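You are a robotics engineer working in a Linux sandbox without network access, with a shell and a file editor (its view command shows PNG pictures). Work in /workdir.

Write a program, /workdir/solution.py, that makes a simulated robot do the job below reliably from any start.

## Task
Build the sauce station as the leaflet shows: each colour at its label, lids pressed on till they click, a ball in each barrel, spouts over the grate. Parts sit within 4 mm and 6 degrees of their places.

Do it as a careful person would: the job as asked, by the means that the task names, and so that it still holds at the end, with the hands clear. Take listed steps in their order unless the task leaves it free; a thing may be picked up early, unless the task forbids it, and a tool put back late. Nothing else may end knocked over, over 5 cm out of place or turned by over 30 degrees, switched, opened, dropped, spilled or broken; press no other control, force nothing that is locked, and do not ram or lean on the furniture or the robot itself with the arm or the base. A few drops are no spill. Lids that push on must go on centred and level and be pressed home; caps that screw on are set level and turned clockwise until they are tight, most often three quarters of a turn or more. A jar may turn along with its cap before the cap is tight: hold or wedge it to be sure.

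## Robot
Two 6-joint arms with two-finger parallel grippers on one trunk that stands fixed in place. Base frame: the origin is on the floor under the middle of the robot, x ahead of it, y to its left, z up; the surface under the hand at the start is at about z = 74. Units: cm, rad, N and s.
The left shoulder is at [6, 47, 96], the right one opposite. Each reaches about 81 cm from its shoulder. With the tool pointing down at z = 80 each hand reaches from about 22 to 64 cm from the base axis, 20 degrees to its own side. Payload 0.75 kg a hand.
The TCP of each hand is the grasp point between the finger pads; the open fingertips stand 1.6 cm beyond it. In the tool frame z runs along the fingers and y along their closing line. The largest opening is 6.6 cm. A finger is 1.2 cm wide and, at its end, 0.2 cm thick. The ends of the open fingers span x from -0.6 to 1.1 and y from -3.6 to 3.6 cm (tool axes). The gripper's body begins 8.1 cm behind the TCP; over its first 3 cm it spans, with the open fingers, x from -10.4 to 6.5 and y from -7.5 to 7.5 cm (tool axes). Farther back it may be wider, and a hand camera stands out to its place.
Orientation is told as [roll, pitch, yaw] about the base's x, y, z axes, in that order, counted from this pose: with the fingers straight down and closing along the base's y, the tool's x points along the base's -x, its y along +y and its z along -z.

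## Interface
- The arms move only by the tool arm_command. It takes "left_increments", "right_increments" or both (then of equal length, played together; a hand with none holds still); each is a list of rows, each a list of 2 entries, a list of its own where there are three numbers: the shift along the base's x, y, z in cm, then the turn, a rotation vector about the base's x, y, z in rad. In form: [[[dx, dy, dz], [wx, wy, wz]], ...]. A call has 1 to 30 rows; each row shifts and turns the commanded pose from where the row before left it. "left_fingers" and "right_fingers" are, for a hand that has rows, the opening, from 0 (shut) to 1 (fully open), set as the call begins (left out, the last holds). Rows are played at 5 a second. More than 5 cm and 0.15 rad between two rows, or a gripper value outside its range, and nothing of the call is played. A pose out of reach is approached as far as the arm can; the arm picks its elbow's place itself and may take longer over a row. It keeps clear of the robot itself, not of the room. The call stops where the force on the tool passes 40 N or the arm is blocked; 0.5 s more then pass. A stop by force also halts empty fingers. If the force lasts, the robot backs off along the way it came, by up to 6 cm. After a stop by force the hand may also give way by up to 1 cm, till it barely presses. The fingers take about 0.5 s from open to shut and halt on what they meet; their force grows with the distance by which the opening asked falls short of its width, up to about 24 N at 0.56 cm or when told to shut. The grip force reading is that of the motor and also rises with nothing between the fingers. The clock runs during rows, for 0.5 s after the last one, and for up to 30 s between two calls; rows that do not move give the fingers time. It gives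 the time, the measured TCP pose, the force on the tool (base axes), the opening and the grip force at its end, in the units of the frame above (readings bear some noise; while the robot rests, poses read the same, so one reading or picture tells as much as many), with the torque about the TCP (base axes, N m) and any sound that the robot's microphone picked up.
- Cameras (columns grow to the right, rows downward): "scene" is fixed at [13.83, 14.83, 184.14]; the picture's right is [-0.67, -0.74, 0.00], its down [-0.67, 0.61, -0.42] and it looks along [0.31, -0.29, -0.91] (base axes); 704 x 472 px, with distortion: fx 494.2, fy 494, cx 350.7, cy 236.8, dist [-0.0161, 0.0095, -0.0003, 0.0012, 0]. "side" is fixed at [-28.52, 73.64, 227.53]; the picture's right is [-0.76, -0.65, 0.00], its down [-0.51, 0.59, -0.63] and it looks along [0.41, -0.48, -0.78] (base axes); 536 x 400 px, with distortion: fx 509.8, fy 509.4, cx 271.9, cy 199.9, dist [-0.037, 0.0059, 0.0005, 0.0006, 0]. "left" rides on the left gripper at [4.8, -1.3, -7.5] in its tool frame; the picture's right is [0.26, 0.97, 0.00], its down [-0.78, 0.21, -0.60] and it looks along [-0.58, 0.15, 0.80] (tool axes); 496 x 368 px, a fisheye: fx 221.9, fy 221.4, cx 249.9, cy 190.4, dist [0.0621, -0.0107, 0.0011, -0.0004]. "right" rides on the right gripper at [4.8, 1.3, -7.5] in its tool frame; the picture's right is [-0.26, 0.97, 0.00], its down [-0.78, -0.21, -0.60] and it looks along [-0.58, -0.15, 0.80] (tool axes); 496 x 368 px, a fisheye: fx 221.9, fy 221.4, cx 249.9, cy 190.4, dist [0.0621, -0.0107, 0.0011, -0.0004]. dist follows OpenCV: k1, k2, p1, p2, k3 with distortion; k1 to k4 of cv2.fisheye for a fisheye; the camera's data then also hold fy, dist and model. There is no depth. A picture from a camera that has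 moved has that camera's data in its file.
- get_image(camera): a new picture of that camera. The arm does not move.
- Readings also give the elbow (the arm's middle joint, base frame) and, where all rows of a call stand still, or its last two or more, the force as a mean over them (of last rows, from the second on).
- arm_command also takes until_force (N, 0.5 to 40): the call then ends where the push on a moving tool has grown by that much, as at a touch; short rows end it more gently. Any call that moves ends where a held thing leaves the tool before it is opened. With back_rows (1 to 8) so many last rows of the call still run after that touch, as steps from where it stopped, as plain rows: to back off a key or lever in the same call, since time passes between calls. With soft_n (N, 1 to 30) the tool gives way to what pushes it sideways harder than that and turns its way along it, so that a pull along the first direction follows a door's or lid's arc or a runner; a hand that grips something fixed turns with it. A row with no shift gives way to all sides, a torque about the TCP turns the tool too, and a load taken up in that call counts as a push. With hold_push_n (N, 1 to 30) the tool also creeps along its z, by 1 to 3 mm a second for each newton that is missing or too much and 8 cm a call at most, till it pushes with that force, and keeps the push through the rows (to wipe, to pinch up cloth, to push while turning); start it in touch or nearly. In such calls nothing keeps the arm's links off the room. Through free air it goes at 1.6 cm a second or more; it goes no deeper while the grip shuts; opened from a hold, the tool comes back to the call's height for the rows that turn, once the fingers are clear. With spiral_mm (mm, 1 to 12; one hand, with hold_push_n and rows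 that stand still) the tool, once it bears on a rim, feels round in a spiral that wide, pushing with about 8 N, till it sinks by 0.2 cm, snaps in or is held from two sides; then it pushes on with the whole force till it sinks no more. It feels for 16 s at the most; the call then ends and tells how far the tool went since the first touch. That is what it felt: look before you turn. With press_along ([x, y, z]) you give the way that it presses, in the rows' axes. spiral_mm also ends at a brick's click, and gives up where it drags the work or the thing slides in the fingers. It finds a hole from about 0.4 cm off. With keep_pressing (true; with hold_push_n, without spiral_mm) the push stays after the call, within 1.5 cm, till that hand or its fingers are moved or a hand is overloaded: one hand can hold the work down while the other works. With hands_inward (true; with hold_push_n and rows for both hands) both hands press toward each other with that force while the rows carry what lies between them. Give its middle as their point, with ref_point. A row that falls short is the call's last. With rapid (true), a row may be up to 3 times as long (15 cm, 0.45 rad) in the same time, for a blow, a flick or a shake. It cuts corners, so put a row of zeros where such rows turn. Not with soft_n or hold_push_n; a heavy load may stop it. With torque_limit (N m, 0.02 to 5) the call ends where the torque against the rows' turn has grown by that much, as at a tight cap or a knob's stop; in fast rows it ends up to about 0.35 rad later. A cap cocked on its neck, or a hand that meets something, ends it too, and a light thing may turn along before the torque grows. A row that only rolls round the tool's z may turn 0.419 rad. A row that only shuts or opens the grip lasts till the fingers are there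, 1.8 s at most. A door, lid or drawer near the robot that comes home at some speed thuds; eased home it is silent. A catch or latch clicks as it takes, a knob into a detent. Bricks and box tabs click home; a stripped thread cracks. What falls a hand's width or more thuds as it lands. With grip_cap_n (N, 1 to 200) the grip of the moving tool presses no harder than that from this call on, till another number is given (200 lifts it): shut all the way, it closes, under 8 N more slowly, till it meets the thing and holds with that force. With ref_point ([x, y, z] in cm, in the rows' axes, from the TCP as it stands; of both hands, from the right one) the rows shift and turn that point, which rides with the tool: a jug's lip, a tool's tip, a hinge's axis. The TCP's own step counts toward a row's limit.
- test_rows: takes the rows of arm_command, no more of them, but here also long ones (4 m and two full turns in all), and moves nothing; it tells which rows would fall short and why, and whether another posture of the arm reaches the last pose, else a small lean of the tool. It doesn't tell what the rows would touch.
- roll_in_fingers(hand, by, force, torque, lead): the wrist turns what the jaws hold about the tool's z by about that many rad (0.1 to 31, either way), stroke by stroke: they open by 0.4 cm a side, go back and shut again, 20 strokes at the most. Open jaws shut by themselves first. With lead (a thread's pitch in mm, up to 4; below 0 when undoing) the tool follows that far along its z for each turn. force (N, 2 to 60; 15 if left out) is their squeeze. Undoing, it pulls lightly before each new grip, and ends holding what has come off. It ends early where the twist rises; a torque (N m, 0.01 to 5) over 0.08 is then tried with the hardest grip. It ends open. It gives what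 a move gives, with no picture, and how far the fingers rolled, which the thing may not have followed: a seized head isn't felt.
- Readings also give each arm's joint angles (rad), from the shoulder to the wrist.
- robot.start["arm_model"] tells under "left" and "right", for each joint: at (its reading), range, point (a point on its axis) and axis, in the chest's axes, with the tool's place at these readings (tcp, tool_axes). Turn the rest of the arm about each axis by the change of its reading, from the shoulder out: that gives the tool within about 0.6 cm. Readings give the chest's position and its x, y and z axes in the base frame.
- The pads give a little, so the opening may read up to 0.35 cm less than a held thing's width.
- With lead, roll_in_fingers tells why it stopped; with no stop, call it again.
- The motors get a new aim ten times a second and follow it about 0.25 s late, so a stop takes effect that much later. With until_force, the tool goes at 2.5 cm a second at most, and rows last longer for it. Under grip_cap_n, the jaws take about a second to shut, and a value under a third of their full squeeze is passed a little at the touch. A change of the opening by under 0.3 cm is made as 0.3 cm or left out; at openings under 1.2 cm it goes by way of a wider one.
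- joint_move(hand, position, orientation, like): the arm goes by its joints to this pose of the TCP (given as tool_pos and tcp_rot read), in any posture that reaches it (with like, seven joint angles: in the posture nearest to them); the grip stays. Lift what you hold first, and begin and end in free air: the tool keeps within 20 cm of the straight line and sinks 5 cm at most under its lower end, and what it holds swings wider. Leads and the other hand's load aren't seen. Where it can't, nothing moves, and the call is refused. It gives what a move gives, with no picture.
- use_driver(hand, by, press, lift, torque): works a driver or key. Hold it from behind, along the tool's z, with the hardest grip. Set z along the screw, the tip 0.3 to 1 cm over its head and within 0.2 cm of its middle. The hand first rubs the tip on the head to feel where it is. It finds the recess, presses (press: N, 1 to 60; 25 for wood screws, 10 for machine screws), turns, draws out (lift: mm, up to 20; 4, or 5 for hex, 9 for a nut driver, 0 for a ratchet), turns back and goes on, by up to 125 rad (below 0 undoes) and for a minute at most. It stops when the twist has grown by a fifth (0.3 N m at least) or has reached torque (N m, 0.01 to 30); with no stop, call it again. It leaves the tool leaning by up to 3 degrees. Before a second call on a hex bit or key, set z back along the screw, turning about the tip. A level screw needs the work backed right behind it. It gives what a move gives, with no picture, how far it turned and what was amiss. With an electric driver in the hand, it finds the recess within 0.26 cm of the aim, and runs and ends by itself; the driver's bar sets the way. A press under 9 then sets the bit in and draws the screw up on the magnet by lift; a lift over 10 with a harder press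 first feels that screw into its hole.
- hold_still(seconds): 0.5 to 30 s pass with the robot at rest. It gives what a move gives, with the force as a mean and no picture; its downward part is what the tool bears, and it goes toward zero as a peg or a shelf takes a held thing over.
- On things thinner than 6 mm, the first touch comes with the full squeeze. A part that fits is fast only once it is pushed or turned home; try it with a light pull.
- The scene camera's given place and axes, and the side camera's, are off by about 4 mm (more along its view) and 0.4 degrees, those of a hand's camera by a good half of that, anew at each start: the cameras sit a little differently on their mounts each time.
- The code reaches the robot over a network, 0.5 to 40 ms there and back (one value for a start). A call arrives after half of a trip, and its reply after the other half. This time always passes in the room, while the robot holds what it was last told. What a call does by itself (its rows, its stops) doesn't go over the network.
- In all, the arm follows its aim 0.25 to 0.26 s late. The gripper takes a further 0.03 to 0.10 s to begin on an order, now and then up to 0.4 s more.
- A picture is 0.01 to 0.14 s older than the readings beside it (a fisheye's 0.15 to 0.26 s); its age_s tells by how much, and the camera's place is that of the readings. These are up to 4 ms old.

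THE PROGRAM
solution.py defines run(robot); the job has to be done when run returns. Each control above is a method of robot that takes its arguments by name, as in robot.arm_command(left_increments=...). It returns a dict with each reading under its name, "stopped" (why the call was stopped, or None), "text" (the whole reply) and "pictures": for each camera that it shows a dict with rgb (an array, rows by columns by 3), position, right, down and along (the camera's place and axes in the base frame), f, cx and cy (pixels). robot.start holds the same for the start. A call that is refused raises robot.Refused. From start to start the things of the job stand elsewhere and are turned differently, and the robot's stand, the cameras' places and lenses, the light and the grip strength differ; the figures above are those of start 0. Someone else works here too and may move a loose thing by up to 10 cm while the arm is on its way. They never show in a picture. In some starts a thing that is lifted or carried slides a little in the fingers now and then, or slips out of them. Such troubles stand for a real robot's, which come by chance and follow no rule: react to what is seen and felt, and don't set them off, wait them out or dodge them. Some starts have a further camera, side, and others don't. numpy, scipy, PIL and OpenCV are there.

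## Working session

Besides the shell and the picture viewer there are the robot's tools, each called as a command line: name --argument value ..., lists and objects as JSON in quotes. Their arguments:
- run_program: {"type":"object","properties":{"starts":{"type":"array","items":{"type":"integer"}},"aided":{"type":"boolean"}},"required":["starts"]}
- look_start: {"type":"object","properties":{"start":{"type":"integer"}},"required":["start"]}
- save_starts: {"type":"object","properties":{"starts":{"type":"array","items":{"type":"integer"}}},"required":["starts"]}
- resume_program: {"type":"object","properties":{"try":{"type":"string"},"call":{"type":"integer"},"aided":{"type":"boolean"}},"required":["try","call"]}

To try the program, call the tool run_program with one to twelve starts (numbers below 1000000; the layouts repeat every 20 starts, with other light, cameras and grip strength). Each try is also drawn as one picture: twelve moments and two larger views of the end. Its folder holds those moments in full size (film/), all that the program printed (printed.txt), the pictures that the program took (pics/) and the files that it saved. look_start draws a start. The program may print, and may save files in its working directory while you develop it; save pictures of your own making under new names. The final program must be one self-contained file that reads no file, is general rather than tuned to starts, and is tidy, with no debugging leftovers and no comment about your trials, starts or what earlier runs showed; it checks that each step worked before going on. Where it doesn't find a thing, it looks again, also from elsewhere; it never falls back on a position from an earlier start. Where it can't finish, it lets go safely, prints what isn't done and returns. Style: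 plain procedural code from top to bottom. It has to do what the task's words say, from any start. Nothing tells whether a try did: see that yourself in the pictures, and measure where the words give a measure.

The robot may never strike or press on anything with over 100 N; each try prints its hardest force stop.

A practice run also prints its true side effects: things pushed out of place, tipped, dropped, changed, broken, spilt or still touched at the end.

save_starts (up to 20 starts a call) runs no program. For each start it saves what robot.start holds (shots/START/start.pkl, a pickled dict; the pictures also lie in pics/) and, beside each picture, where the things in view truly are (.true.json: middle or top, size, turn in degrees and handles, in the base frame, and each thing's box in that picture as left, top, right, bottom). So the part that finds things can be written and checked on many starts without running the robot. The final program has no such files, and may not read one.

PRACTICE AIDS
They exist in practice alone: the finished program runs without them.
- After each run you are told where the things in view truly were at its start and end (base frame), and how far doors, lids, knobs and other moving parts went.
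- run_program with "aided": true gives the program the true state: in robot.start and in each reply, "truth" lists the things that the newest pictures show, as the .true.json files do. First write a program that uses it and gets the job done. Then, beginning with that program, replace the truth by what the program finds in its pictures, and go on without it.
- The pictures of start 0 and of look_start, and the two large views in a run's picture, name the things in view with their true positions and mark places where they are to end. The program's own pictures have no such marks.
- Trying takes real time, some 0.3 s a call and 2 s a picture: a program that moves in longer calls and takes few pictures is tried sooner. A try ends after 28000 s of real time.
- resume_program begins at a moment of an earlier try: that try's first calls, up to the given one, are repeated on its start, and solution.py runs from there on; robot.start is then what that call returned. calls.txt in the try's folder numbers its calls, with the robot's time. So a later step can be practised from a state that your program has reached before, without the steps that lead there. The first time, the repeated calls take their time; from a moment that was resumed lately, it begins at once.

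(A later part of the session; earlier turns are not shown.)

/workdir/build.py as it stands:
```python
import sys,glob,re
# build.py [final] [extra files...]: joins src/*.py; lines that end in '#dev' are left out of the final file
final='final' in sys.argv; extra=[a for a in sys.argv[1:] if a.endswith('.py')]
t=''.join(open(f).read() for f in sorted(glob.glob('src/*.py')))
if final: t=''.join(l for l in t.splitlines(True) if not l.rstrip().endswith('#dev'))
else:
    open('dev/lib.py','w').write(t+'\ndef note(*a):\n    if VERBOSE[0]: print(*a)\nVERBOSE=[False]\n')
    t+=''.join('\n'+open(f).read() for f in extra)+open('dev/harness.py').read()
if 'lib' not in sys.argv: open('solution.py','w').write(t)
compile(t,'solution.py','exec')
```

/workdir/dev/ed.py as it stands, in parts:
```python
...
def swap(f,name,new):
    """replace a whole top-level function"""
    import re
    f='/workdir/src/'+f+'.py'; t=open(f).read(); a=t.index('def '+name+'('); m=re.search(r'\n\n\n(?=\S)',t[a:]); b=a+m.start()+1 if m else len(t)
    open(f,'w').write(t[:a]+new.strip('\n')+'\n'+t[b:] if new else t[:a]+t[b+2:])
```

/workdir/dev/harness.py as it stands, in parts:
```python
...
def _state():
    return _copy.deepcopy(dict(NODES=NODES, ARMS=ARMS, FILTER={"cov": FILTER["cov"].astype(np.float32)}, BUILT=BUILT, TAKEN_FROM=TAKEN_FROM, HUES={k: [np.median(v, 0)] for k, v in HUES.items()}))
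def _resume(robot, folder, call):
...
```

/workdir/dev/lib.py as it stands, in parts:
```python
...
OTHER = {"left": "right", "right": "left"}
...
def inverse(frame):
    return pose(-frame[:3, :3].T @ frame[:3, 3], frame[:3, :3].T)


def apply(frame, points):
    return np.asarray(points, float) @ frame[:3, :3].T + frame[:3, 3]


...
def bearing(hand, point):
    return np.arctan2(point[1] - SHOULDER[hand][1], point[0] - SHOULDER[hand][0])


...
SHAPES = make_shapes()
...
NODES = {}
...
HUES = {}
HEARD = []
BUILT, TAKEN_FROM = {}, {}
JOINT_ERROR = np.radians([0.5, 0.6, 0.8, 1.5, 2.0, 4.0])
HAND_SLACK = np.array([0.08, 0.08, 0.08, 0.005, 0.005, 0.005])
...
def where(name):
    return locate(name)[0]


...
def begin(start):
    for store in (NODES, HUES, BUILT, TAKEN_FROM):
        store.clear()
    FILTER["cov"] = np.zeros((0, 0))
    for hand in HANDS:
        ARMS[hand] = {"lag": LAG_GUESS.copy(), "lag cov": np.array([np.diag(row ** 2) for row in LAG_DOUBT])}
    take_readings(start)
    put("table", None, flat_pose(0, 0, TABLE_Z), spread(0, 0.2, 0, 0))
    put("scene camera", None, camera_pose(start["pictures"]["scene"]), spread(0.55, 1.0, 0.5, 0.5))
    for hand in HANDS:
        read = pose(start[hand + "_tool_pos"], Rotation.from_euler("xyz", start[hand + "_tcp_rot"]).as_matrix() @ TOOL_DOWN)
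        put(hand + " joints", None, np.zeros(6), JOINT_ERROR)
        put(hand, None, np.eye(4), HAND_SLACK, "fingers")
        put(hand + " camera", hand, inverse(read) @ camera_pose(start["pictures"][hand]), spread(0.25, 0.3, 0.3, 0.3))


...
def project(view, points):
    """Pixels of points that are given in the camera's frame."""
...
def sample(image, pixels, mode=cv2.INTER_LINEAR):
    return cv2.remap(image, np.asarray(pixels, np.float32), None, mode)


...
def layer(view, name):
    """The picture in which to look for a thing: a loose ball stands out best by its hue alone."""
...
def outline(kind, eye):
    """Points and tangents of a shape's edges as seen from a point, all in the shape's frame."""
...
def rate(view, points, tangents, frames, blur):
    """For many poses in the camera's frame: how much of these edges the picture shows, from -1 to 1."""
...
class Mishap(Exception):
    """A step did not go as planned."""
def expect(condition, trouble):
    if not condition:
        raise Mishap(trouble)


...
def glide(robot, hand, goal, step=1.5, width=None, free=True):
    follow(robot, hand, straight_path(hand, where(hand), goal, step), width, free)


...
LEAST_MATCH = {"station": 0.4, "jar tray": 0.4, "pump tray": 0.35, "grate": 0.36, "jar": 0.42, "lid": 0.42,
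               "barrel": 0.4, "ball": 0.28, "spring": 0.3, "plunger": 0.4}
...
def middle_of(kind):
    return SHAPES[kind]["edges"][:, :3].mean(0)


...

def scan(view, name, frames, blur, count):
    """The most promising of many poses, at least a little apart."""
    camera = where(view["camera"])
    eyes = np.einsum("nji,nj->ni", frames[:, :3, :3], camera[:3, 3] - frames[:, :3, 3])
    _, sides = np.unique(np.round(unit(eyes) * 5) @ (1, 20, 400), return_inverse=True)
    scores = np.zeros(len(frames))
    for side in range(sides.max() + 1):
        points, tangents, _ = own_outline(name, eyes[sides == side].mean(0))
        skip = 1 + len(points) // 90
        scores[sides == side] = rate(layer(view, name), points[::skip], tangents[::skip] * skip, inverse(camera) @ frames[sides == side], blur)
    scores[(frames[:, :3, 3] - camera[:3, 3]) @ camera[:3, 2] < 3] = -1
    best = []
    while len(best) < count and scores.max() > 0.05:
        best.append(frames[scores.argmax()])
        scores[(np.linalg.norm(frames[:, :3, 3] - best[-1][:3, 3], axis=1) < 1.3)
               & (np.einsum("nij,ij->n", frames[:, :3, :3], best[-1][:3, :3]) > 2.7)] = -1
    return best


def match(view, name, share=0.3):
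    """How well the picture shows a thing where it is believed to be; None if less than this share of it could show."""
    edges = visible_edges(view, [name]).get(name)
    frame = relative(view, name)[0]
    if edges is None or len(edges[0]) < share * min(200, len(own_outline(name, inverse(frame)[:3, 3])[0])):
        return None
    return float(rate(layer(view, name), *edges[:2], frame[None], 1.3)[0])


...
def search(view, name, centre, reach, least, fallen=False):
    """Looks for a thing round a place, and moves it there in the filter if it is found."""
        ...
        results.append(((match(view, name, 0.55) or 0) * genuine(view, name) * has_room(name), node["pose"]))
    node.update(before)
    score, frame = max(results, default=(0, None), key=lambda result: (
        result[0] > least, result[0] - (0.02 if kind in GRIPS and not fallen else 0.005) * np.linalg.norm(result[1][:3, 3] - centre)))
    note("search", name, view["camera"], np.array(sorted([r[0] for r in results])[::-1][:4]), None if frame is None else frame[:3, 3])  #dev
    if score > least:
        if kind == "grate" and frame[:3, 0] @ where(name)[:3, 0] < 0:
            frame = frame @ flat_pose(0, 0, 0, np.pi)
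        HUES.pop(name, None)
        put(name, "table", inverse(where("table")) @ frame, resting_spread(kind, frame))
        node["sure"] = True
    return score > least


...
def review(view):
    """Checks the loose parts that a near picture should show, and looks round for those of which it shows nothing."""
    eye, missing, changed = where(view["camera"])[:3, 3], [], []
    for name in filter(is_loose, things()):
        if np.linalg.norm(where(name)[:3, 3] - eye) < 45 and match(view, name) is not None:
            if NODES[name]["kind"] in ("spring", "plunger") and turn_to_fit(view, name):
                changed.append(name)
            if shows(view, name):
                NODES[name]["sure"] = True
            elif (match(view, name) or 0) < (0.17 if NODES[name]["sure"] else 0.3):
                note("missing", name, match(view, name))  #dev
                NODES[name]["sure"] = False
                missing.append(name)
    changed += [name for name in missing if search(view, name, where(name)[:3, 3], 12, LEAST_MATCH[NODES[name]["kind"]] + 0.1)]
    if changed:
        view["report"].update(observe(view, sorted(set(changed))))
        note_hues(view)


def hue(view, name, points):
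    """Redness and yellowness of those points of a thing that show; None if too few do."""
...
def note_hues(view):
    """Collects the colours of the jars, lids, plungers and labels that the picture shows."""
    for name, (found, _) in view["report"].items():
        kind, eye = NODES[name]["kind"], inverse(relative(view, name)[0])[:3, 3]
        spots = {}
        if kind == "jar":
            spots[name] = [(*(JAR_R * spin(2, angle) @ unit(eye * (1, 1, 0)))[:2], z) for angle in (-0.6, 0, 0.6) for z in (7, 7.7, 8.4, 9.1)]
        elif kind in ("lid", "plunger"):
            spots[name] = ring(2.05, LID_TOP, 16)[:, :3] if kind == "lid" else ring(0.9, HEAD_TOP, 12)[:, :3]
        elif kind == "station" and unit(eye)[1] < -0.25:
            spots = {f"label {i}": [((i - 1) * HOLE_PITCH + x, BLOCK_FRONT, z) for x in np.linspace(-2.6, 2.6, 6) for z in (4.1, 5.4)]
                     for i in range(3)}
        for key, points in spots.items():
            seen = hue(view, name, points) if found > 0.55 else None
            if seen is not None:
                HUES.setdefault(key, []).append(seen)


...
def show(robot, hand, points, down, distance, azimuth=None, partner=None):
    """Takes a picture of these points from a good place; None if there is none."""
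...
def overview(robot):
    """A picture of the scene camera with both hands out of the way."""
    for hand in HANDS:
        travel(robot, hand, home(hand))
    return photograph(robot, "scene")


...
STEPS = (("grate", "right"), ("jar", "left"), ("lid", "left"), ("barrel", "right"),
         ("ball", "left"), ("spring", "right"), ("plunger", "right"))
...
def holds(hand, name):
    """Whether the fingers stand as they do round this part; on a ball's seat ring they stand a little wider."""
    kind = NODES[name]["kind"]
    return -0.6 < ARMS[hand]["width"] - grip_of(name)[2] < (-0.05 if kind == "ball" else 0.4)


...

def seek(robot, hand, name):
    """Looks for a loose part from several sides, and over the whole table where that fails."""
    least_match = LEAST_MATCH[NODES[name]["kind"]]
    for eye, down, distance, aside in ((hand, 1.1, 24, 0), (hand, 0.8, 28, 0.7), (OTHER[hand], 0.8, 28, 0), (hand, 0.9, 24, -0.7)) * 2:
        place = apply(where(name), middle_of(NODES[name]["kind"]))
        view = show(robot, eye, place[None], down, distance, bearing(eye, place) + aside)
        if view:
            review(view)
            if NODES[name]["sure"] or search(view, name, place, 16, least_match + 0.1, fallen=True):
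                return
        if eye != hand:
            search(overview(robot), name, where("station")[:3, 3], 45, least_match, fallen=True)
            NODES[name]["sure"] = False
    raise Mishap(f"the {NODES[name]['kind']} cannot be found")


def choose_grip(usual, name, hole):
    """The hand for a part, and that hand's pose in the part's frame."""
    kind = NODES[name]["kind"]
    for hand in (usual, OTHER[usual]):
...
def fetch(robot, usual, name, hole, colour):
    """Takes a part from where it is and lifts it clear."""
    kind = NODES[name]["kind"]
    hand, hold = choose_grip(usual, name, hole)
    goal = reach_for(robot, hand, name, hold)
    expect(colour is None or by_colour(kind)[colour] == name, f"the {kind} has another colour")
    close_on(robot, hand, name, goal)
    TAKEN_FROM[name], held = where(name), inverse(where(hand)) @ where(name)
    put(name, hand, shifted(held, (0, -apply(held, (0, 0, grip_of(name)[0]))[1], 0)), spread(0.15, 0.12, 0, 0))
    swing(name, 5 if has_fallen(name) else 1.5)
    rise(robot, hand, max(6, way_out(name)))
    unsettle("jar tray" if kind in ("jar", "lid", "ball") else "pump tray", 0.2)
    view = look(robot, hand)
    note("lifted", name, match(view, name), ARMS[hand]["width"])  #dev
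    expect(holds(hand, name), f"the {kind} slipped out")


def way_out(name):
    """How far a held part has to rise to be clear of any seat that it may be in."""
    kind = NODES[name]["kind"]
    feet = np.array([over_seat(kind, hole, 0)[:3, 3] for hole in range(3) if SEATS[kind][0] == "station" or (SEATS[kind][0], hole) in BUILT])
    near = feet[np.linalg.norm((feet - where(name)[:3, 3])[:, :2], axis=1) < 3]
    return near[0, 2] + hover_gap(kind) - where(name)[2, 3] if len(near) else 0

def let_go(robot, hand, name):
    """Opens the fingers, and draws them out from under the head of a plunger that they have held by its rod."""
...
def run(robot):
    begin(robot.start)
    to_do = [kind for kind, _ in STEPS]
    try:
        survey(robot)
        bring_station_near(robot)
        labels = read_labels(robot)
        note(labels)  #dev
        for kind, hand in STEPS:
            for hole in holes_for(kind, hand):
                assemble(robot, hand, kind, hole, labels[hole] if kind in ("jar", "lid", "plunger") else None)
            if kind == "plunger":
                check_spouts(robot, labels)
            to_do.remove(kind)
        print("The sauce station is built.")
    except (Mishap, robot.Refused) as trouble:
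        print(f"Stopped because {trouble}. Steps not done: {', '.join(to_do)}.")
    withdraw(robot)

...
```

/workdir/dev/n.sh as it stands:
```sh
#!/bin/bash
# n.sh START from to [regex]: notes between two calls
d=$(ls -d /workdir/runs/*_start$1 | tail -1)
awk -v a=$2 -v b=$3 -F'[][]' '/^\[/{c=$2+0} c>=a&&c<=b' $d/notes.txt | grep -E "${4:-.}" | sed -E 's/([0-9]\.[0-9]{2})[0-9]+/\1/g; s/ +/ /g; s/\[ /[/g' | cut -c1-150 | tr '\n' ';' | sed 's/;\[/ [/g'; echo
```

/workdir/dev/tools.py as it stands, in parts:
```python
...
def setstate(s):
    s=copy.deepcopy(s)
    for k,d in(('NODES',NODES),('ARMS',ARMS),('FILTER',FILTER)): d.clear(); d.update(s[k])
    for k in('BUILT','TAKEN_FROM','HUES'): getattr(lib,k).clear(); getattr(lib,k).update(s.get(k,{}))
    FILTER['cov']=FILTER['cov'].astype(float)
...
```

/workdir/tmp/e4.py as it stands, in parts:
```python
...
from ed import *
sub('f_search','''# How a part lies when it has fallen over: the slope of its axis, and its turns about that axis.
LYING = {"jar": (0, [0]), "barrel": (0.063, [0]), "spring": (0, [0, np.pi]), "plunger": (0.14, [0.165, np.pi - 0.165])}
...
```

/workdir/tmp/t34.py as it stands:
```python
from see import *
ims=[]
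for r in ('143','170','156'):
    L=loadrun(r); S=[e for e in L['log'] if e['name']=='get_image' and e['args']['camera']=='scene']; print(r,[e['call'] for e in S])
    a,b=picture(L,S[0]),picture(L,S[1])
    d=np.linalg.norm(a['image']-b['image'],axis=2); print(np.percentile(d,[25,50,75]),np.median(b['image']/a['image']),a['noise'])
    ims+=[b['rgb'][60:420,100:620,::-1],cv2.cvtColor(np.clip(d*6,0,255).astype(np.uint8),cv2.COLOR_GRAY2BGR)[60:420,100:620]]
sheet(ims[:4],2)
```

View /workdir/tmp/a.png

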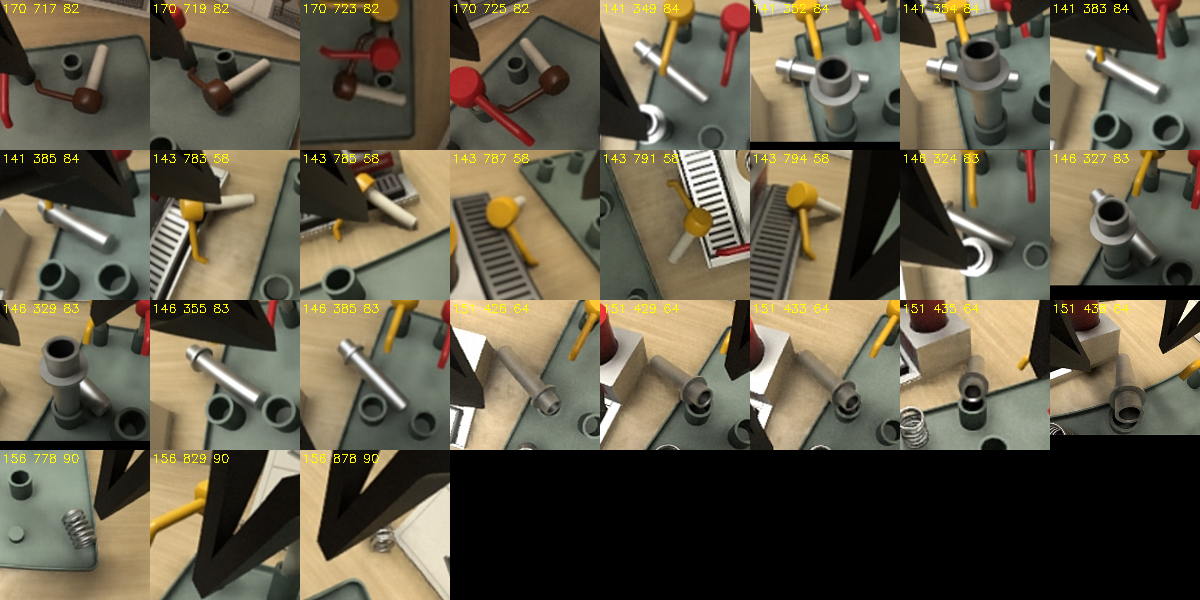

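```bash
cd /workdir && sed -i "s/('143','170','156')/('143','170')/; s/\[60:420,100:620/[40:400,130:590/g" tmp/t34.py && ./py tmp/t34.py >/dev/null
```

```text
(no output)
```

View /workdir/tmp/a.png

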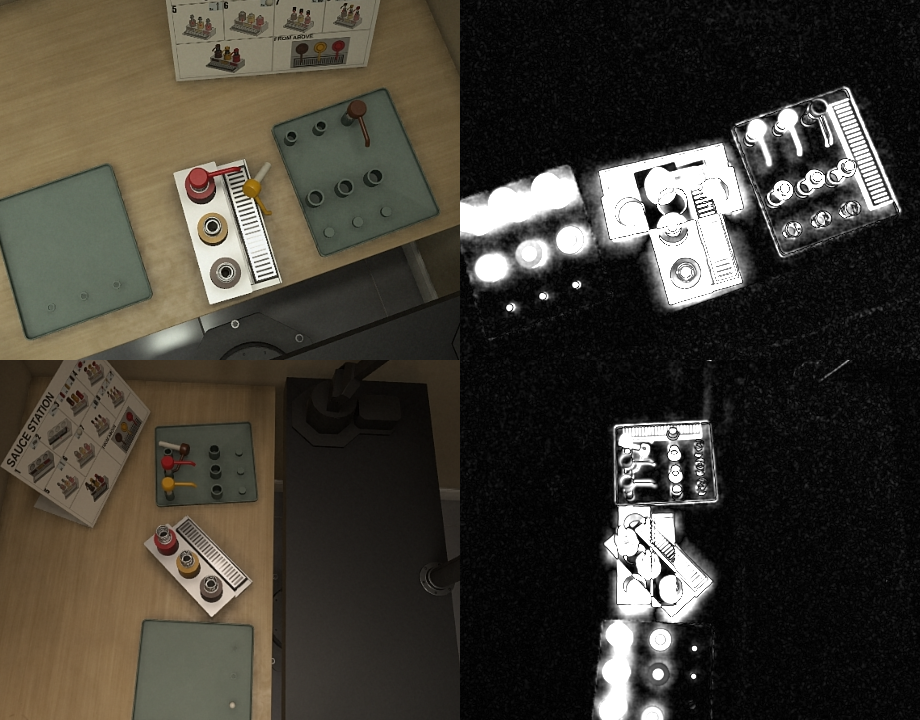

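```bash
cd /workdir && python - <<'E'
import sys; sys.path.insert(0,'dev'); from ed import *
sub('c_state','BUILT, TAKEN_FROM = {}, {}','BUILT, TAKEN_FROM = {}, {}\nEARLIER, CHANGES = {}, {}')
sub('c_state','(NODES, HUES, BUILT, TAKEN_FROM)','(NODES, HUES, BUILT, TAKEN_FROM, EARLIER, CHANGES)')
sub('f_search','''def scan(view, name, frames, blur, count):''','''def mark(view, kind, frame, value):
    """Writes a value over a shape's outline in a view's map of changes."""
    local = inverse(where(view["camera"])) @ frame
    hull = cv2.convexHull(project(view, apply(local, outline(kind, inverse(local)[:3, 3])[0])).astype(np.int32))
    cv2.fillConvexPoly(view["changes"], hull, value)
    cv2.polylines(view["changes"], [hull], True, value, 5)


def map_changes(view, name):
    """Notes where a dropped part can be: 1 where the fixed camera shows something new, -1 where all is as before."""
    kind, change = NODES[name]["kind"], np.linalg.norm(view["image"] - EARLIER["image"], axis=2)
    changes = np.where(change > max(8, 5 * np.median(change)), 1, -1) * (name in TAKEN_FROM)
    CHANGES[name] = dict(view, changes=changes.astype(np.float32))
    for frame in EARLIER["emptied"] + [where(other) for other in BUILT.values() if NODES[other]["kind"] == kind]:
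        mark(CHANGES[name], kind, frame, 0)
    for frame in EARLIER["ruled out"]:
        mark(CHANGES[name], kind, frame, -1)


def novelty(name, frames):
    """For many poses of a part that is being sought: what the map of changes adds to their match."""
    if name not in CHANGES:
        return np.zeros(len(frames))
    view, points = CHANGES[name], SHAPES[NODES[name]["kind"]]["edges"][:, :3]
    points, parts = points[::1 + len(points) // 24], np.array_split(inverse(where(view["camera"])) @ frames, 1 + len(frames) // 20000)
    pixels = (project(view, points @ part[:, :3, :3].transpose(0, 2, 1) + part[:, None, :3, 3]) for part in parts)
    return 0.25 * np.concatenate([sample(view["changes"], spots).mean(1) for spots in pixels])


def scan(view, name, frames, blur, count):''')
sub('f_search','''    scores = np.zeros(len(frames))
    for side in range(sides.max() + 1):''','''    scores = novelty(name, frames)
    for side in range(sides.max() + 1):''')
sub('f_search','scores[sides == side] = rate(','scores[sides == side] += rate(')
sub('f_search','''    return float(rate(layer(view, name), *edges[:2], frame[None], 1.3)[0])''','''    return float(rate(layer(view, name), *edges[:2], frame[None], 1.3)[0] + novelty(name, where(name)[None])[0])''')
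sub('f_search','''        HUES.pop(name, None)
''','''        if name not in TAKEN_FROM:
            HUES.pop(name, None)
''')
sub('f_search','''            seen = hue(view, name, points) if found > 0.55 else None''','''            seen = hue(view, name, points) if found > 0.55 and name not in TAKEN_FROM else None''')
swap('i_job','seek','''def seek(robot, hand, name):
    """Looks for a loose part round its last place, and then from several sides wherever the fixed camera suggests."""
    kind, scene = NODES[name]["kind"], overview(robot)
    sides = ((hand, 1.1, 24, 0), (hand, 0.8, 28, 0.7), (OTHER[hand], 0.8, 28, 0), (hand, 0.9, 24, -0.7))
    map_changes(scene, name)
    for attempt in range(4):
        if attempt:
            search(scene, name, where("station")[:3, 3], 45, LEAST_MATCH[kind], fallen=True)
            NODES[name]["sure"] = False
        for eye, down, distance, aside in sides if attempt else sides[:2]:
            place = apply(where(name), middle_of(kind))
            view = show(robot, eye, place[None], down, distance, bearing(eye, place) + aside)
            if view:
                review(view)
                if NODES[name]["sure"] or search(view, name, place, 16, LEAST_MATCH[kind] + 0.1, fallen=True):
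                    return
        if attempt:
            mark(CHANGES[name], kind, where(name), -1)
    raise Mishap(f"the {kind} cannot be found")''')
sub('i_job','''    NODES[name]["sure"] = False
    raise Mishap(f"the {kind} is out of reach")''','''    NODES[name]["sure"] = False
    EARLIER["ruled out"].append(where(name))
    raise Mishap(f"the {kind} is out of reach")''')
sub('i_job','''    TAKEN_FROM[name], held = where(name), inverse(where(hand)) @ where(name)
''','''    TAKEN_FROM[name], held = where(name), inverse(where(hand)) @ where(name)
    EARLIER["emptied"].append(where(name))
    CHANGES.pop(name, None)
''')
sub('i_job','''    expect(holds(hand, name), f"the {kind} slipped out")


def way_out''','''    expect(holds(hand, name), f"the {kind} slipped out")
    if kind != "ball" and (match(view, name) or 1) < 0.2:
        glide(robot, hand, goal, 0.6, free=False)
        let_go(robot, hand, name)
        EARLIER["ruled out"].append(TAKEN_FROM[name])
        raise Mishap(f"what the fingers hold does not look like the {kind}")


def way_out''')
sub('i_job','''        for kind, hand in STEPS:
            for hole''','''        for kind, hand in STEPS:
            EARLIER.update({"image": overview(robot)["image"], "emptied": [], "ruled out": []})
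            for hole''')
E
sed -i 's/BUILT=BUILT, TAKEN_FROM=TAKEN_FROM,/BUILT=BUILT, TAKEN_FROM=TAKEN_FROM, EARLIER={k: v for k, v in EARLIER.items() if k != "image"},/' dev/harness.py
sed -i "s/for k in('BUILT','TAKEN_FROM','HUES')/for k in('BUILT','TAKEN_FROM','HUES','EARLIER')/" dev/tools.py
python build.py && cat tmp/t3.py | head -40
```

```text
from mock import *
install(); lib.survey=lambda r:look_(r,0); lib.bring_station_near=lambda r:True; b=lib.begin; lib.begin=lambda s:None
def note(*a):
    if a[0]=='plan': print(f'{a[1][:2]}{a[1][-1]} {a[2][0]}{a[3]:.1f}/{a[4]:.0f}',end=' ')
    if a[0] in('tight route','no viewpoint'): print(*[np.round(x,2) if not isinstance(x,(str,dict)) else x for x in a],end=' | ')
lib.note=note
for a in sys.argv[1:]:
    a=eval(a); layout(*a); print(a)
    m=Mock(); m.start=None; t=time.time(); run(m); print(round(time.time()-t),STAT)
```

```bash
cd /workdir && python - <<'E'
import sys; sys.path.insert(0,'dev'); from ed import *
sub('i_job','''    TAKEN_FROM[name], held = where(name), inverse(where(hand)) @ where(name)
    EARLIER["emptied"].append(where(name))
''','''    if name not in TAKEN_FROM:
        EARLIER["emptied"].append(where(name))
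    TAKEN_FROM[name], held = where(name), inverse(where(hand)) @ where(name)
''')
sub('i_job','''        EARLIER["ruled out"].append(TAKEN_FROM[name])
''','')
E
cat dev/mock.py | head -50; python build.py dev/x_drop.py
```

```text
from tools import *
from scipy.spatial.transform import Rotation as Rot
# kinematic dry run: no pictures, exact motion; records the least clearance of each move
class Mock: Refused=KeyboardInterrupt
STAT={}
def follow_(robot,hand,path,width=None,free=True):
    if width is not None: ARMS[hand]['width']=width
    ARMS[hand]['joints']=path[-1]; ARMS[hand]['aim']=path[-1]; STAT['rows']=STAT.get('rows',0)+len(path); return True
def play_(robot,hand,aims,width=None,rest=2,**o):
    if width is not None: ARMS[hand]['width']=width
    if width==0:
        n=min((n for n in things() if is_loose(n)),key=lambda n:np.linalg.norm(apply(where(n),(0,0,GRIPS[NODES[n]['kind']][0]))-where(hand)[:3,3])); ARMS[hand]["width"]=GRIPS[NODES[n]["kind"]][2]-.12
    HEARD.extend(["snap","thud"])
def grip_(robot,hand,kind): ARMS[hand]['width']=GRIPS[kind][2]; return True
def look_(robot,camera,names=None):
    STAT['pics']=STAT.get('pics',0)+1
    for n in things(): NODES[n]['sure']=True
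    return {'report':{}}
def install():
    lib.follow=follow_; lib.play=play_; lib.ball_inside=lambda r,n,h:(overhead("left",apply(where(BUILT["barrel",h]),(0,0,12))) is not None or print("NO OVERHEAD") or 1) and NODES[n].update(lost=True) is None; lib.genuine=lambda v,n:True; lib.sync=lambda r,h:None; lib.turn_to_fit=lambda v,n:False; lib.search=lambda *a:False; lib._Proxy=type('P',(),{'calls':0}); lib.look=look_; lib.match=lambda v,n:0.9; lib.review=lambda v:[]
def layout(s,station=None):
    st=pickle.load(open(f'/workdir/shots/{s}/start.pkl','rb')); begin(st); BUILT.clear(); STAT.clear()
    T=sum((json.load(open(f))['things'] for f in sorted(glob.glob(f'/workdir/shots/{s}/pics/000_*.true.json'))),[])
    T=list({(t['name'],tuple(t['centre'])):t for t in T}.values())
    g=lambda n:np.array(sorted([t['centre'] for t in T if n in t['name']],key=lambda c:-c[1]))
    t=[t for t in T if 'station' in t['name']][0]
    put('station','table',flat_pose(*(station[:2] if station else t['centre'][:2]),0,np.radians(station[2] if station else t['yaw'])),spread(.1,0,0,.3),'station')
    b=g('ball'); v=b[-1]-b[0]; put('jar tray','table',flat_pose(*b.mean(0)[:2],0,np.arctan2(v[1],v[0])),spread(.1,0,0,.3),'jar tray')
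    b=g('barrel'); v=b[1]-b[0]; put('pump tray','table',flat_pose(*b[1][:2],0,np.arctan2(v[1],v[0])),spread(.1,0,0,.3),'pump tray')
    lay_out_kit()
    for h in HANDS: ARMS[h]['joints']=home(h); ARMS[h]['aim']=home(h); ARMS[h]['width']=6.6
    for k in('jar','lid','plunger','label'):
        for i,c in enumerate(dict(jar='yrb',lid='rby',plunger='yrb',label='byr')[k]): HUES[f'{k} {i}']=[np.array({n[0]:v for n,v in COLOURS.items()}[c])]
```

```bash
cd /workdir && sed -i "s/lib.review=lambda v:\[\]/lib.review=lambda v:[]; lib.photograph=lambda r,c:{'image':0}/" dev/mock.py && ./py tmp/t3.py "(5,(48,-3.2,-90))" 2>&1 | tail -4
```

```text
(5, (48, -3.2, -90))
gre r11.6/5 tight route right -2.31 [4.06 1.64] {'surroundings': 0.4} | ja1 l7.7/50 ja0 l3.1/35 ja2 l3.1/35 li0 l8.5/50 li2 l6.8/30 li1 l6.3/15 ba0 r4.4/45 ba1 r3.7/30 ba2 r3.3/15 ba0 l4.8/0 NO OVERHEAD
ba1 l4.2/0 ba2 l3.8/0 sp0 r2.3/40 sp1 r1.9/25 sp2 r1.5/10 pl2 r5.1/45 tight route right -1.02 [4.06 4.47] {} | pl0 r4.7/40 pl1 r3.8/30 The sauce station is built.
26 {'pics': 228, 'rows': 2753}
```

run_program --starts '[161,163,166,171]' --aided true

```text
start 161: the program ran to its end; ended at 1502 s after 807 calls; force stops 0; side effects: none; picture: runs/020_start161/film.png
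truly, at the start (base frame, cm): sauce station middle [43.6, -4.4, 77.3], turned -88.0 degrees; brown sauce jar middle [53.8, 17.5, 79.4], turned -90.0 degrees; pump barrel middle [40.7, -24.7, 80.4], turned -87.0 degrees; valve ball middle [34.8, 33.2, 75.2], turned -90.0 degrees; pump spring middle [33.2, -25.7, 76.6], turned -87.0 degrees; brown plunger middle [52.0, -37.3, 79.1], turned -87.0 degrees; yellow sauce jar middle [53.8, 34.9, 79.4], turned -90.0 degrees; pump barrel middle [41.0, -31.3, 80.4], turned -87.0 degrees; valve ball middle [34.8, 26.2, 75.2], turned -90.0 degrees; pump spring middle [33.5, -32.1, 76.6], turned -87.0 degrees; yellow plunger middle [51.3, -24.1, 79.1], turned -87.0 degrees; red sauce jar middle [53.8, 26.2, 79.4], turned -90.0 degrees; pump barrel middle [41.4, -37.9, 80.4], turned -87.0 degrees; valve ball middle [34.8, 19.2, 75.2], turned -90.0 degrees; pump spring middle [33.9, -38.4, 76.6], turned -87.0 degrees; red plunger middle [51.6, -30.7, 79.1], turned -87.0 degrees
truly, at the end (base frame, cm): sauce station middle [38.0, -2.9, 77.3], turned -87.0 degrees; brown sauce jar middle [40.8, 5.8, 80.2], turned -106.0 degrees; pump barrel middle [41.7, -11.2, 82.4], turned -161.0 degrees; pump spring middle [40.7, 5.8, 88.9], turned -115.0 degrees; brown plunger middle [52.0, -36.8, 79.0], turned -87.0 degrees; yellow sauce jar middle [41.1, -2.7, 80.2], turned -137.0 degrees; pump barrel middle [40.7, 5.9, 82.4], turned -85.0 degrees; pump spring middle [37.4, -26.4, 76.0], turned -65.0 degrees; yellow plunger middle [51.2, -23.6, 79.0], turned -88.0 degrees; red sauce jar middle [41.6, -11.2, 80.2], turned -77.0 degrees; pump barrel middle [41.2, -2.7, 82.4], turned -49.0 degrees; pump spring middle [34.0, -38.1,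 76.6], turned -87.0 degrees; red plunger middle [51.6, -30.2, 79.0], turned -87.0 degrees; drip grate middle [33.3, -2.4, 76.4], turned 93.0 degrees; brown pump lid middle [40.8, 5.8, 85.4], turned 169.0 degrees; yellow pump lid middle [41.1, -2.7, 85.4], turned 83.0 degrees
mishap 361 barrel 0 DROPPED
mishap 424 barrel 0 the station is not where it was
mishap 625 spring 1 DROPPED
mishap 643 spring 1 the fingers missed the spring
mishap 660 spring 1 the fingers missed the spring
mishap 680 spring 1 the fingers missed the spring
mishap 695 spring 1 the fingers missed the spring
mishap 710 spring 1 the fingers missed the spring
mishap 725 spring 1 the fingers missed the spring
mishap 740 spring 1 the fingers missed the spring
mishap 755 spring 1 the fingers missed the spring
mishap 770 spring 1 the fingers missed the spring
mishap 787 spring 1 the fingers missed the spring
mishap 802 spring 1 the fingers missed the spring
Stopped because the fingers missed the spring. Steps not done: spring, plunger.
calls 807 real 1096 cpu 156

start 163: the program ran to its end; ended at 4097 s after 1506 calls; force stops 0; side effects: pumps ball0 on the floor; picture: runs/020_start163/film.png
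truly, at the start (base frame, cm): sauce station middle [53.5, -4.0, 77.3], turned 84.0 degrees; brown sauce jar middle [60.5, 18.4, 79.4], turned -90.0 degrees; pump barrel middle [44.9, -24.5, 80.4], turned -90.0 degrees; valve ball middle [41.5, 34.1, 75.2], turned -90.0 degrees; pump spring middle [37.4, -25.0, 76.6], turned -90.0 degrees; brown plunger middle [55.6, -37.6, 79.1], turned -90.0 degrees; yellow sauce jar middle [60.5, 35.8, 79.4], turned -90.0 degrees; pump barrel middle [45.0, -31.1, 80.4], turned -90.0 degrees; valve ball middle [41.5, 27.1, 75.2], turned -90.0 degrees; pump spring middle [37.5, -31.4, 76.6], turned -90.0 degrees; yellow plunger middle [55.5, -24.4, 79.1], turned -90.0 degrees; red sauce jar middle [60.5, 27.1, 79.4], turned -90.0 degrees; pump barrel middle [45.0, -37.7, 80.4], turned -90.0 degrees; valve ball middle [41.5, 20.1, 75.2], turned -90.0 degrees; pump spring middle [37.5, -37.8, 76.6], turned -90.0 degrees; red plunger middle [55.6, -31.0, 79.1], turned -90.0 degrees
truly, at the end (base frame, cm): sauce station middle [44.3, -5.1, 77.3], turned -5.0 degrees; brown sauce jar middle [36.0, -1.4, 80.2], turned -115.0 degrees; pump barrel middle [53.1, -2.8, 82.4], turned -103.0 degrees; valve ball middle [38.9, 81.6, 0.8], turned 100.0 degrees; pump spring middle [37.4, -24.6, 76.6], turned -89.0 degrees; brown plunger middle [55.6, -37.2, 79.0], turned -90.0 degrees; yellow sauce jar middle [44.6, -2.1, 80.2], turned -134.0 degrees; pump barrel middle [44.6, -2.1, 82.4], turned -32.0 degrees; valve ball middle [53.2, -2.8, 78.4], turned -113.0 degrees; pump spring middle [37.5, -31.0, 76.6], turned -89.0 degrees; yellow plunger middle [55.5, -24.0, 79.0], turned -89.0 degrees; red sauce jar middle [53.2, -2.7, 80.2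], turned -64.0 degrees; pump barrel middle [36.0, -1.5, 82.4], turned -52.0 degrees; valve ball middle [44.7, -2.1, 78.4], turned -105.0 degrees; pump spring middle [37.6, -37.5, 76.6], turned -89.0 degrees; red plunger middle [55.6, -30.5, 79.0], turned -91.0 degrees
mishap 378 barrel 2 DROPPED
mishap 577 ball 0 DROPPED
mishap 661 ball 0 the ball cannot be found
mishap 745 ball 0 the ball cannot be found
mishap 829 ball 0 the ball cannot be found
mishap 913 ball 0 the ball cannot be found
mishap 997 ball 0 the ball cannot be found
mishap 1081 ball 0 the ball cannot be found
mishap 1165 ball 0 the ball cannot be found
mishap 1249 ball 0 the ball cannot be found
mishap 1333 ball 0 the ball cannot be found
mishap 1417 ball 0 the ball cannot be found
mishap 1501 ball 0 the ball cannot be found
Stopped because the ball cannot be found. Steps not done: ball, spring, plunger.
calls 1506 real 2859 cpu 625

start 166: the program ran to its end; ended at 1671 s after 842 calls; force stops 0; side effects: pumps spring2 on the floor; picture: runs/020_start166/film.png
truly, at the start (base frame, cm): sauce station middle [48.7, -9.1, 77.3], turned -86.0 degrees; brown sauce jar middle [59.0, 11.9, 79.4], turned -95.0 degrees; pump barrel middle [49.5, -30.2, 80.4], turned -96.0 degrees; valve ball middle [41.3, 29.0, 75.2], turned -95.0 degrees; pump spring middle [42.0, -29.9, 76.6], turned -96.0 degrees; brown plunger middle [58.8, -44.4, 79.1], turned -96.0 degrees; yellow sauce jar middle [60.3, 29.2, 79.4], turned -95.0 degrees; pump barrel middle [48.9, -36.7, 80.4], turned -96.0 degrees; valve ball middle [40.7, 22.1, 75.2], turned -95.0 degrees; pump spring middle [41.4, -36.3, 76.6], turned -96.0 degrees; yellow plunger middle [60.1, -31.2, 79.1], turned -96.0 degrees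; red sauce jar middle [59.7, 20.6, 79.4], turned -95.0 degrees; pump barrel middle [48.2, -43.3, 80.4], turned -96.0 degrees; valve ball middle [40.2, 15.1, 75.2], turned -95.0 degrees; pump spring middle [40.8, -42.7, 76.6], turned -96.0 degrees; red plunger middle [59.5, -37.8, 79.1], turned -96.0 degrees
truly, at the end (base frame, cm): sauce station middle [43.1, -7.6, 77.3], turned -89.0 degrees; brown sauce jar middle [46.2, 1.0, 80.2], turned -112.0 degrees; pump barrel middle [46.2, 0.9, 82.4], turned -81.0 degrees; valve ball middle [46.3, 0.8, 78.4], turned -93.0 degrees; pump spring middle [46.1, 0.8, 88.9], turned -114.0 degrees; brown plunger middle [58.8, -44.1, 79.0], turned -94.0 degrees; yellow sauce jar middle [46.3, -7.6, 80.2], turned -105.0 degrees; pump barrel middle [46.4, -16.2, 82.4], turned 154.0 degrees; valve ball middle [46.3, -7.6, 78.4], turned -111.0 degrees; pump spring middle [46.3, -7.6, 88.9], turned -76.0 degrees; yellow plunger middle [60.1, -30.8, 79.0], turned -97.0 degrees; red sauce jar middle [46.4, -16.2, 80.2], turned -147.0 degrees; pump barrel middle [46.3, -7.6, 82.4], turned -60.0 degrees; valve ball middle [46.5, -16.2, 78.4], turned -99.0 degrees; pump spring middle [-9.8, -24.2, 1.6], turned 104.0 degrees; red plunger middle [59.4, -37.4, 79.0], turned -95.0 degrees
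mishap 132 jar 0 DROPPED
mishap 242 lid 0 the lid does not go in
mishap 367 barrel 1 DROPPED
mishap 565 ball 0 DROPPED
mishap 682 spring 2 DROPPED
mishap 715 spring 2 the spring does not go in
mishap 731 spring 2 the spring does not go in
mishap 744 spring 2 the spring slipped out
mishap 757 spring 2 the spring does not sit right
mishap 765 spring 2 the spring is not where it was
mishap 777 spring 2 the spring is not where it was
mishap 789 spring 2 the spring is not where it was
mishap 801 spring 2 the spring is not where it was
mishap 813 spring 2 the spring is not where it was
mishap 825 spring 2 the spring is not where it was
mishap 837 spring 2 the spring is not where it was
Stopped because the spring is not where it was. Steps not done: spring, plunger.
calls 842 real 1239 cpu 167

start 171: the program ran to its end; ended at 4178 s after 1080 calls; force stops 0; side effects: none; picture: runs/020_start171/film.png
truly, at the start (base frame, cm): sauce station middle [41.3, -3.7, 77.3], turned -96.0 degrees; brown sauce jar middle [56.2, 17.2, 79.4], turned -91.0 degrees; pump barrel middle [42.5, -26.6, 80.4], turned -97.0 degrees; valve ball middle [37.4, 33.1, 75.2], turned -91.0 degrees; pump spring middle [35.0, -26.2, 76.6], turned -97.0 degrees; brown plunger middle [51.4, -41.1, 79.1], turned -97.0 degrees; yellow sauce jar middle [56.4, 34.6, 79.4], turned -91.0 degrees; pump barrel middle [41.6, -33.2, 80.4], turned -97.0 degrees; valve ball middle [37.3, 26.1, 75.2], turned -91.0 degrees; pump spring middle [34.2, -32.6, 76.6], turned -97.0 degrees; yellow plunger middle [53.0, -28.0, 79.1], turned -97.0 degrees; red sauce jar middle [56.3, 25.9, 79.4], turned -91.0 degrees; pump barrel middle [40.8, -39.7, 80.4], turned -97.0 degrees; valve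 ball middle [37.3, 19.1, 75.2], turned -91.0 degrees; pump spring middle [33.4, -38.9, 76.6], turned -97.0 degrees; red plunger middle [52.2, -34.5, 79.1], turned -97.0 degrees
truly, at the end (base frame, cm): sauce station middle [38.6, -3.0, 77.3], turned -84.0 degrees; brown sauce jar middle [40.9, 5.9, 80.2], turned -115.0 degrees; pump barrel middle [45.2, -24.4, 76.4], turned -179.0 degrees; valve ball middle [37.4, 33.1, 75.2], turned -91.0 degrees; pump spring middle [34.9, -26.0, 76.6], turned -97.0 degrees; brown plunger middle [51.3, -40.9, 79.1], turned -97.0 degrees; yellow sauce jar middle [41.8, -2.7, 80.2], turned -134.0 degrees; pump barrel middle [41.0, 6.0, 82.4], turned -95.0 degrees; valve ball middle [37.3, 26.1, 75.2], turned -91.0 degrees; pump spring middle [34.1, -32.4, 76.6], turned -97.0 degrees; yellow plunger middle [53.0, -27.8, 79.1], turned -97.0 degrees; red sauce jar middle [42.6, -11.3, 80.2], turned -73.0 degrees; pump barrel middle [41.7, -2.6, 82.4], turned -63.0 degrees; valve ball middle [37.3, 19.1, 75.2], turned -91.0 degrees; pump spring middle [33.3, -38.7, 76.6], turned -97.0 degrees; red plunger middle [52.2, -34.3, 79.1], turned -97.0 degrees
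mishap 432 barrel 0 DROPPED
mishap 449 barrel 0 the barrel is not where it was
mishap 460 barrel 0 the barrel is not where it was
mishap 468 barrel 0 the barrel is out of reach
mishap 542 barrel 0 the barrel cannot be found
mishap 618 barrel 0 the barrel cannot be found
mishap 694 barrel 0 the barrel cannot be found
mishap 770 barrel 0 the barrel cannot be found
mishap 846 barrel 0 the barrel cannot be found
mishap 922 barrel 0 the barrel cannot be found
mishap 998 barrel 0 the barrel cannot be found
mishap 1074 barrel 0 the barrel cannot be found
Stopped because the barrel cannot be found. Steps not done: barrel, ball, spring, plunger.
calls 1080 real 3973 cpu 1885
```

```bash
cd /workdir && dev/n.sh 161 625 680; echo; dev/n.sh 166 682 780; echo; dev/n.sh 171 432 480
```

```text
[625] MISHAP spring 1 DROPPED [634] missing spring 1 0.05 [634] search spring 1 right camera [0.58 0.57 0.56 0.56] [36.89 -26.51 74.44] [634] plan spring 1 right 1.66 10. [637] before spring 1 0.38 [639] before spring 1 0.36 [640] down [0.08 0.1 0.05] [642] at grip [0.05 -0.09 0.13] [643] grip spring 2.56 [643] MISHAP spring 1 the fingers missed the spring [651] plan spring 1 right 1.65 10. [654] before spring 1 0.43 [656] before spring 1 0.4 [657] down [0.11 -0.11 0.05] [659] at grip [0.13 -0.01 0.06] [660] grip spring 2.69 [660] MISHAP spring 1 the fingers missed the spring [668] plan spring 1 right 1.67 10. [671] before spring 1 0.43 [673] before spring 1 0.44 [674] down [-0.1 -0.08 -0.01] [679] at grip [-0.04 0.01 0.08] [680] grip spring 2.56 [680] MISHAP spring 1 the fingers missed the spring;

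[682] MISHAP spring 2 DROPPED [691] turned plunger 0 132. -0.04 0.64 [691] turned plunger 1 177. 0.02 0.5 [691] missing spring 2 0.06 [691] search spring 2 right camera [0.56 0.53 0.53 0.52] [45.41 -36.99 74.23] [691] plan spring 2 right 1.62 5. [694] before spring 2 0.5 [696] before spring 2 0.46 [697] down [-0.16 0.06 0.01] [698] at grip [0.04 -0.02 0.04] [699] grip spring 3.2 [701] lifted spring 2 0.42 3.2 [701] place spring 2 2 0.16 170. [707] align [-0.15 0.03 1.58] [-1.42 -0.31 -0.67] [0.29, 0.42] [0.74, 0.85] [713] align [-0.06 0.05 -0.25] [0.16 -0.2 -0.32] [0.29, 0.41] [0.73, 0.87] [715] lowered 1.79 [0.37 0.33 0.98] 1.24 0.13 [715] MISHAP spring 2 the spring does not go in [717] place spring 2 2 0.2 170. [722] align [-0.04 -0.31 1.3 ] [3.81 0.24 0.03] [0.21, 0.4] [0.73, 0.84] [729] align [0.04 -0.04 0.14] [-0.11 0. -0.39] [0.24, 0.37] [0.74, 0.81] [731] lowered 1.79 [0.59 0.25 1.36] 1.92 0.19 [731] MISHAP spring 2 the spring does not go in [733] place spring 2 2 0.88 170. [738] align [0.13 0.1 1.54] [0.48 -0.37 -0.06] [0.38, 0.35] [0.74, 0.79] [742] align [-0.03 -0.01 0.07] [0.06 -0.02 -0.82] [0.34, 0.34] [0.73, 0.79] [744] lowered 1.79 [0.56 0.31 1.4 ] 2.27 0.25 [744] MISHAP spring 2 the spring slipped out [748] inspect spring 2 left 0.11 [749] inspect spring 2 right 0.16 [751] inspect spring 2 left 0.06 [753] inspect spring 2 right 0.14 [755] inspect spring 2 left 0.46 [757] inspect spring 2 right 0.12 [757] placed spring 2 [-0.1 -0.59 -1.37] 27.59 166.64 [757] MISHAP spring 2 the spring does not sit right [759] plan spring 2 right 5.88 10. [765] missing spring 2 0.16 [765] search spring 2 right camera [0.31 0.31 0.3 0.24] [39.52 -14.19 75.42] [765] before spring 2 0.16 [765] MISHAP spring 2 the spring is not where it was [774] plan spring 2 right 5.76 10. [777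] before spring 2 0.26 [777] MISHAP spring 2 the spring is not where it was;

[432] MISHAP barrel 0 DROPPED [443] missing barrel 0 0.16 [443] search barrel 0 right camera [0.38 0.37 0.36 0.36] [45.29 -19.73 74.05] [443] search barrel 0 right camera [0.47 0.44 0.43 0.42] [34.72 -21.41 74.95] [446] missing barrel 0 0.19 [446] search barrel 0 right camera [0.35 0.34 0.34 0.34] [43.48 -16.01 80.59] [446] search barrel 0 right camera [0.53 0.52 0.49 0.48] [45.65 -28.2 74.48] [446] plan barrel 0 right 7.43 70. [449] before barrel 0 0.35 [449] MISHAP barrel 0 the barrel is not where it was [457] missing barrel 0 0.19 [457] search barrel 0 right camera [0.29 0.28 0.27 0.26] [45.79 -24.16 74.05] [457] search barrel 0 right camera [0.5 0.49 0.49 0.48] [46.19 -30.61 75.6 ] [457] plan barrel 0 right 15.92 100. [460] before barrel 0 0.26 [460] MISHAP barrel 0 the barrel is not where it was [468] missing barrel 0 0.29 [468] search barrel 0 right camera [0.29 0.28 0.25 0.23] [43.97 -20.36 74.04] [468] search barrel 0 right camera [0.5 0.49 0.47 0.47] [44.89 -18.97 74.99] [468] plan barrel 0 right inf 110. [468] plan barrel 0 left inf 110. [468] MISHAP barrel 0 the barrel is out of reach [475] missing barrel 0 0.08 [475] search barrel 0 right camera [0.1 0.1 0.07 0.06] [47.55 -20.54 74.04] [475] search barrel 0 right camera [0.23 0.2 0.17 0.16] [48.12 -20.08 75.63] [477] missing barrel 0 0.07 [477] search barrel 0 right camera [0.13 0.1 0.1 0.07] [47.56 -20.47 74.04] [477] search barrel 0 right camera [0.32 0.29 0.28 0.28] [43.89 -30.84 74.98] [477] search barrel 0 scene camera [0.32 0.31 0.3 0.3 ] [45.34 -28.54 75.45] [479] missing barrel 0 0.09 [479] search barrel 0 right camera [0.09 0.09 0.08 0.07] [47.55 -20.14 74.04] [479] search barrel 0 right camera [0.21 0.19 0.19 0.17] [46.4 -18.84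 75.63];
```

```bash
cd /workdir && ./py dev/see.py 161 5 240 633:spring_1:6+ 636:spring_1:5+ 639:spring_1:5+ 653:spring_1:5+ 656:spring_1:5+ @166 690:spring_2:5+ 707:spring_2:5+ 712:spring_2:5+ 714:spring_2:5+ 728:spring_2:5+ @171 440:barrel_0:9+ 448:barrel_0:9+ 456:barrel_0:9+ 459:barrel_0:9+ 467:barrel_0:9+
```

```text
(no output)
```

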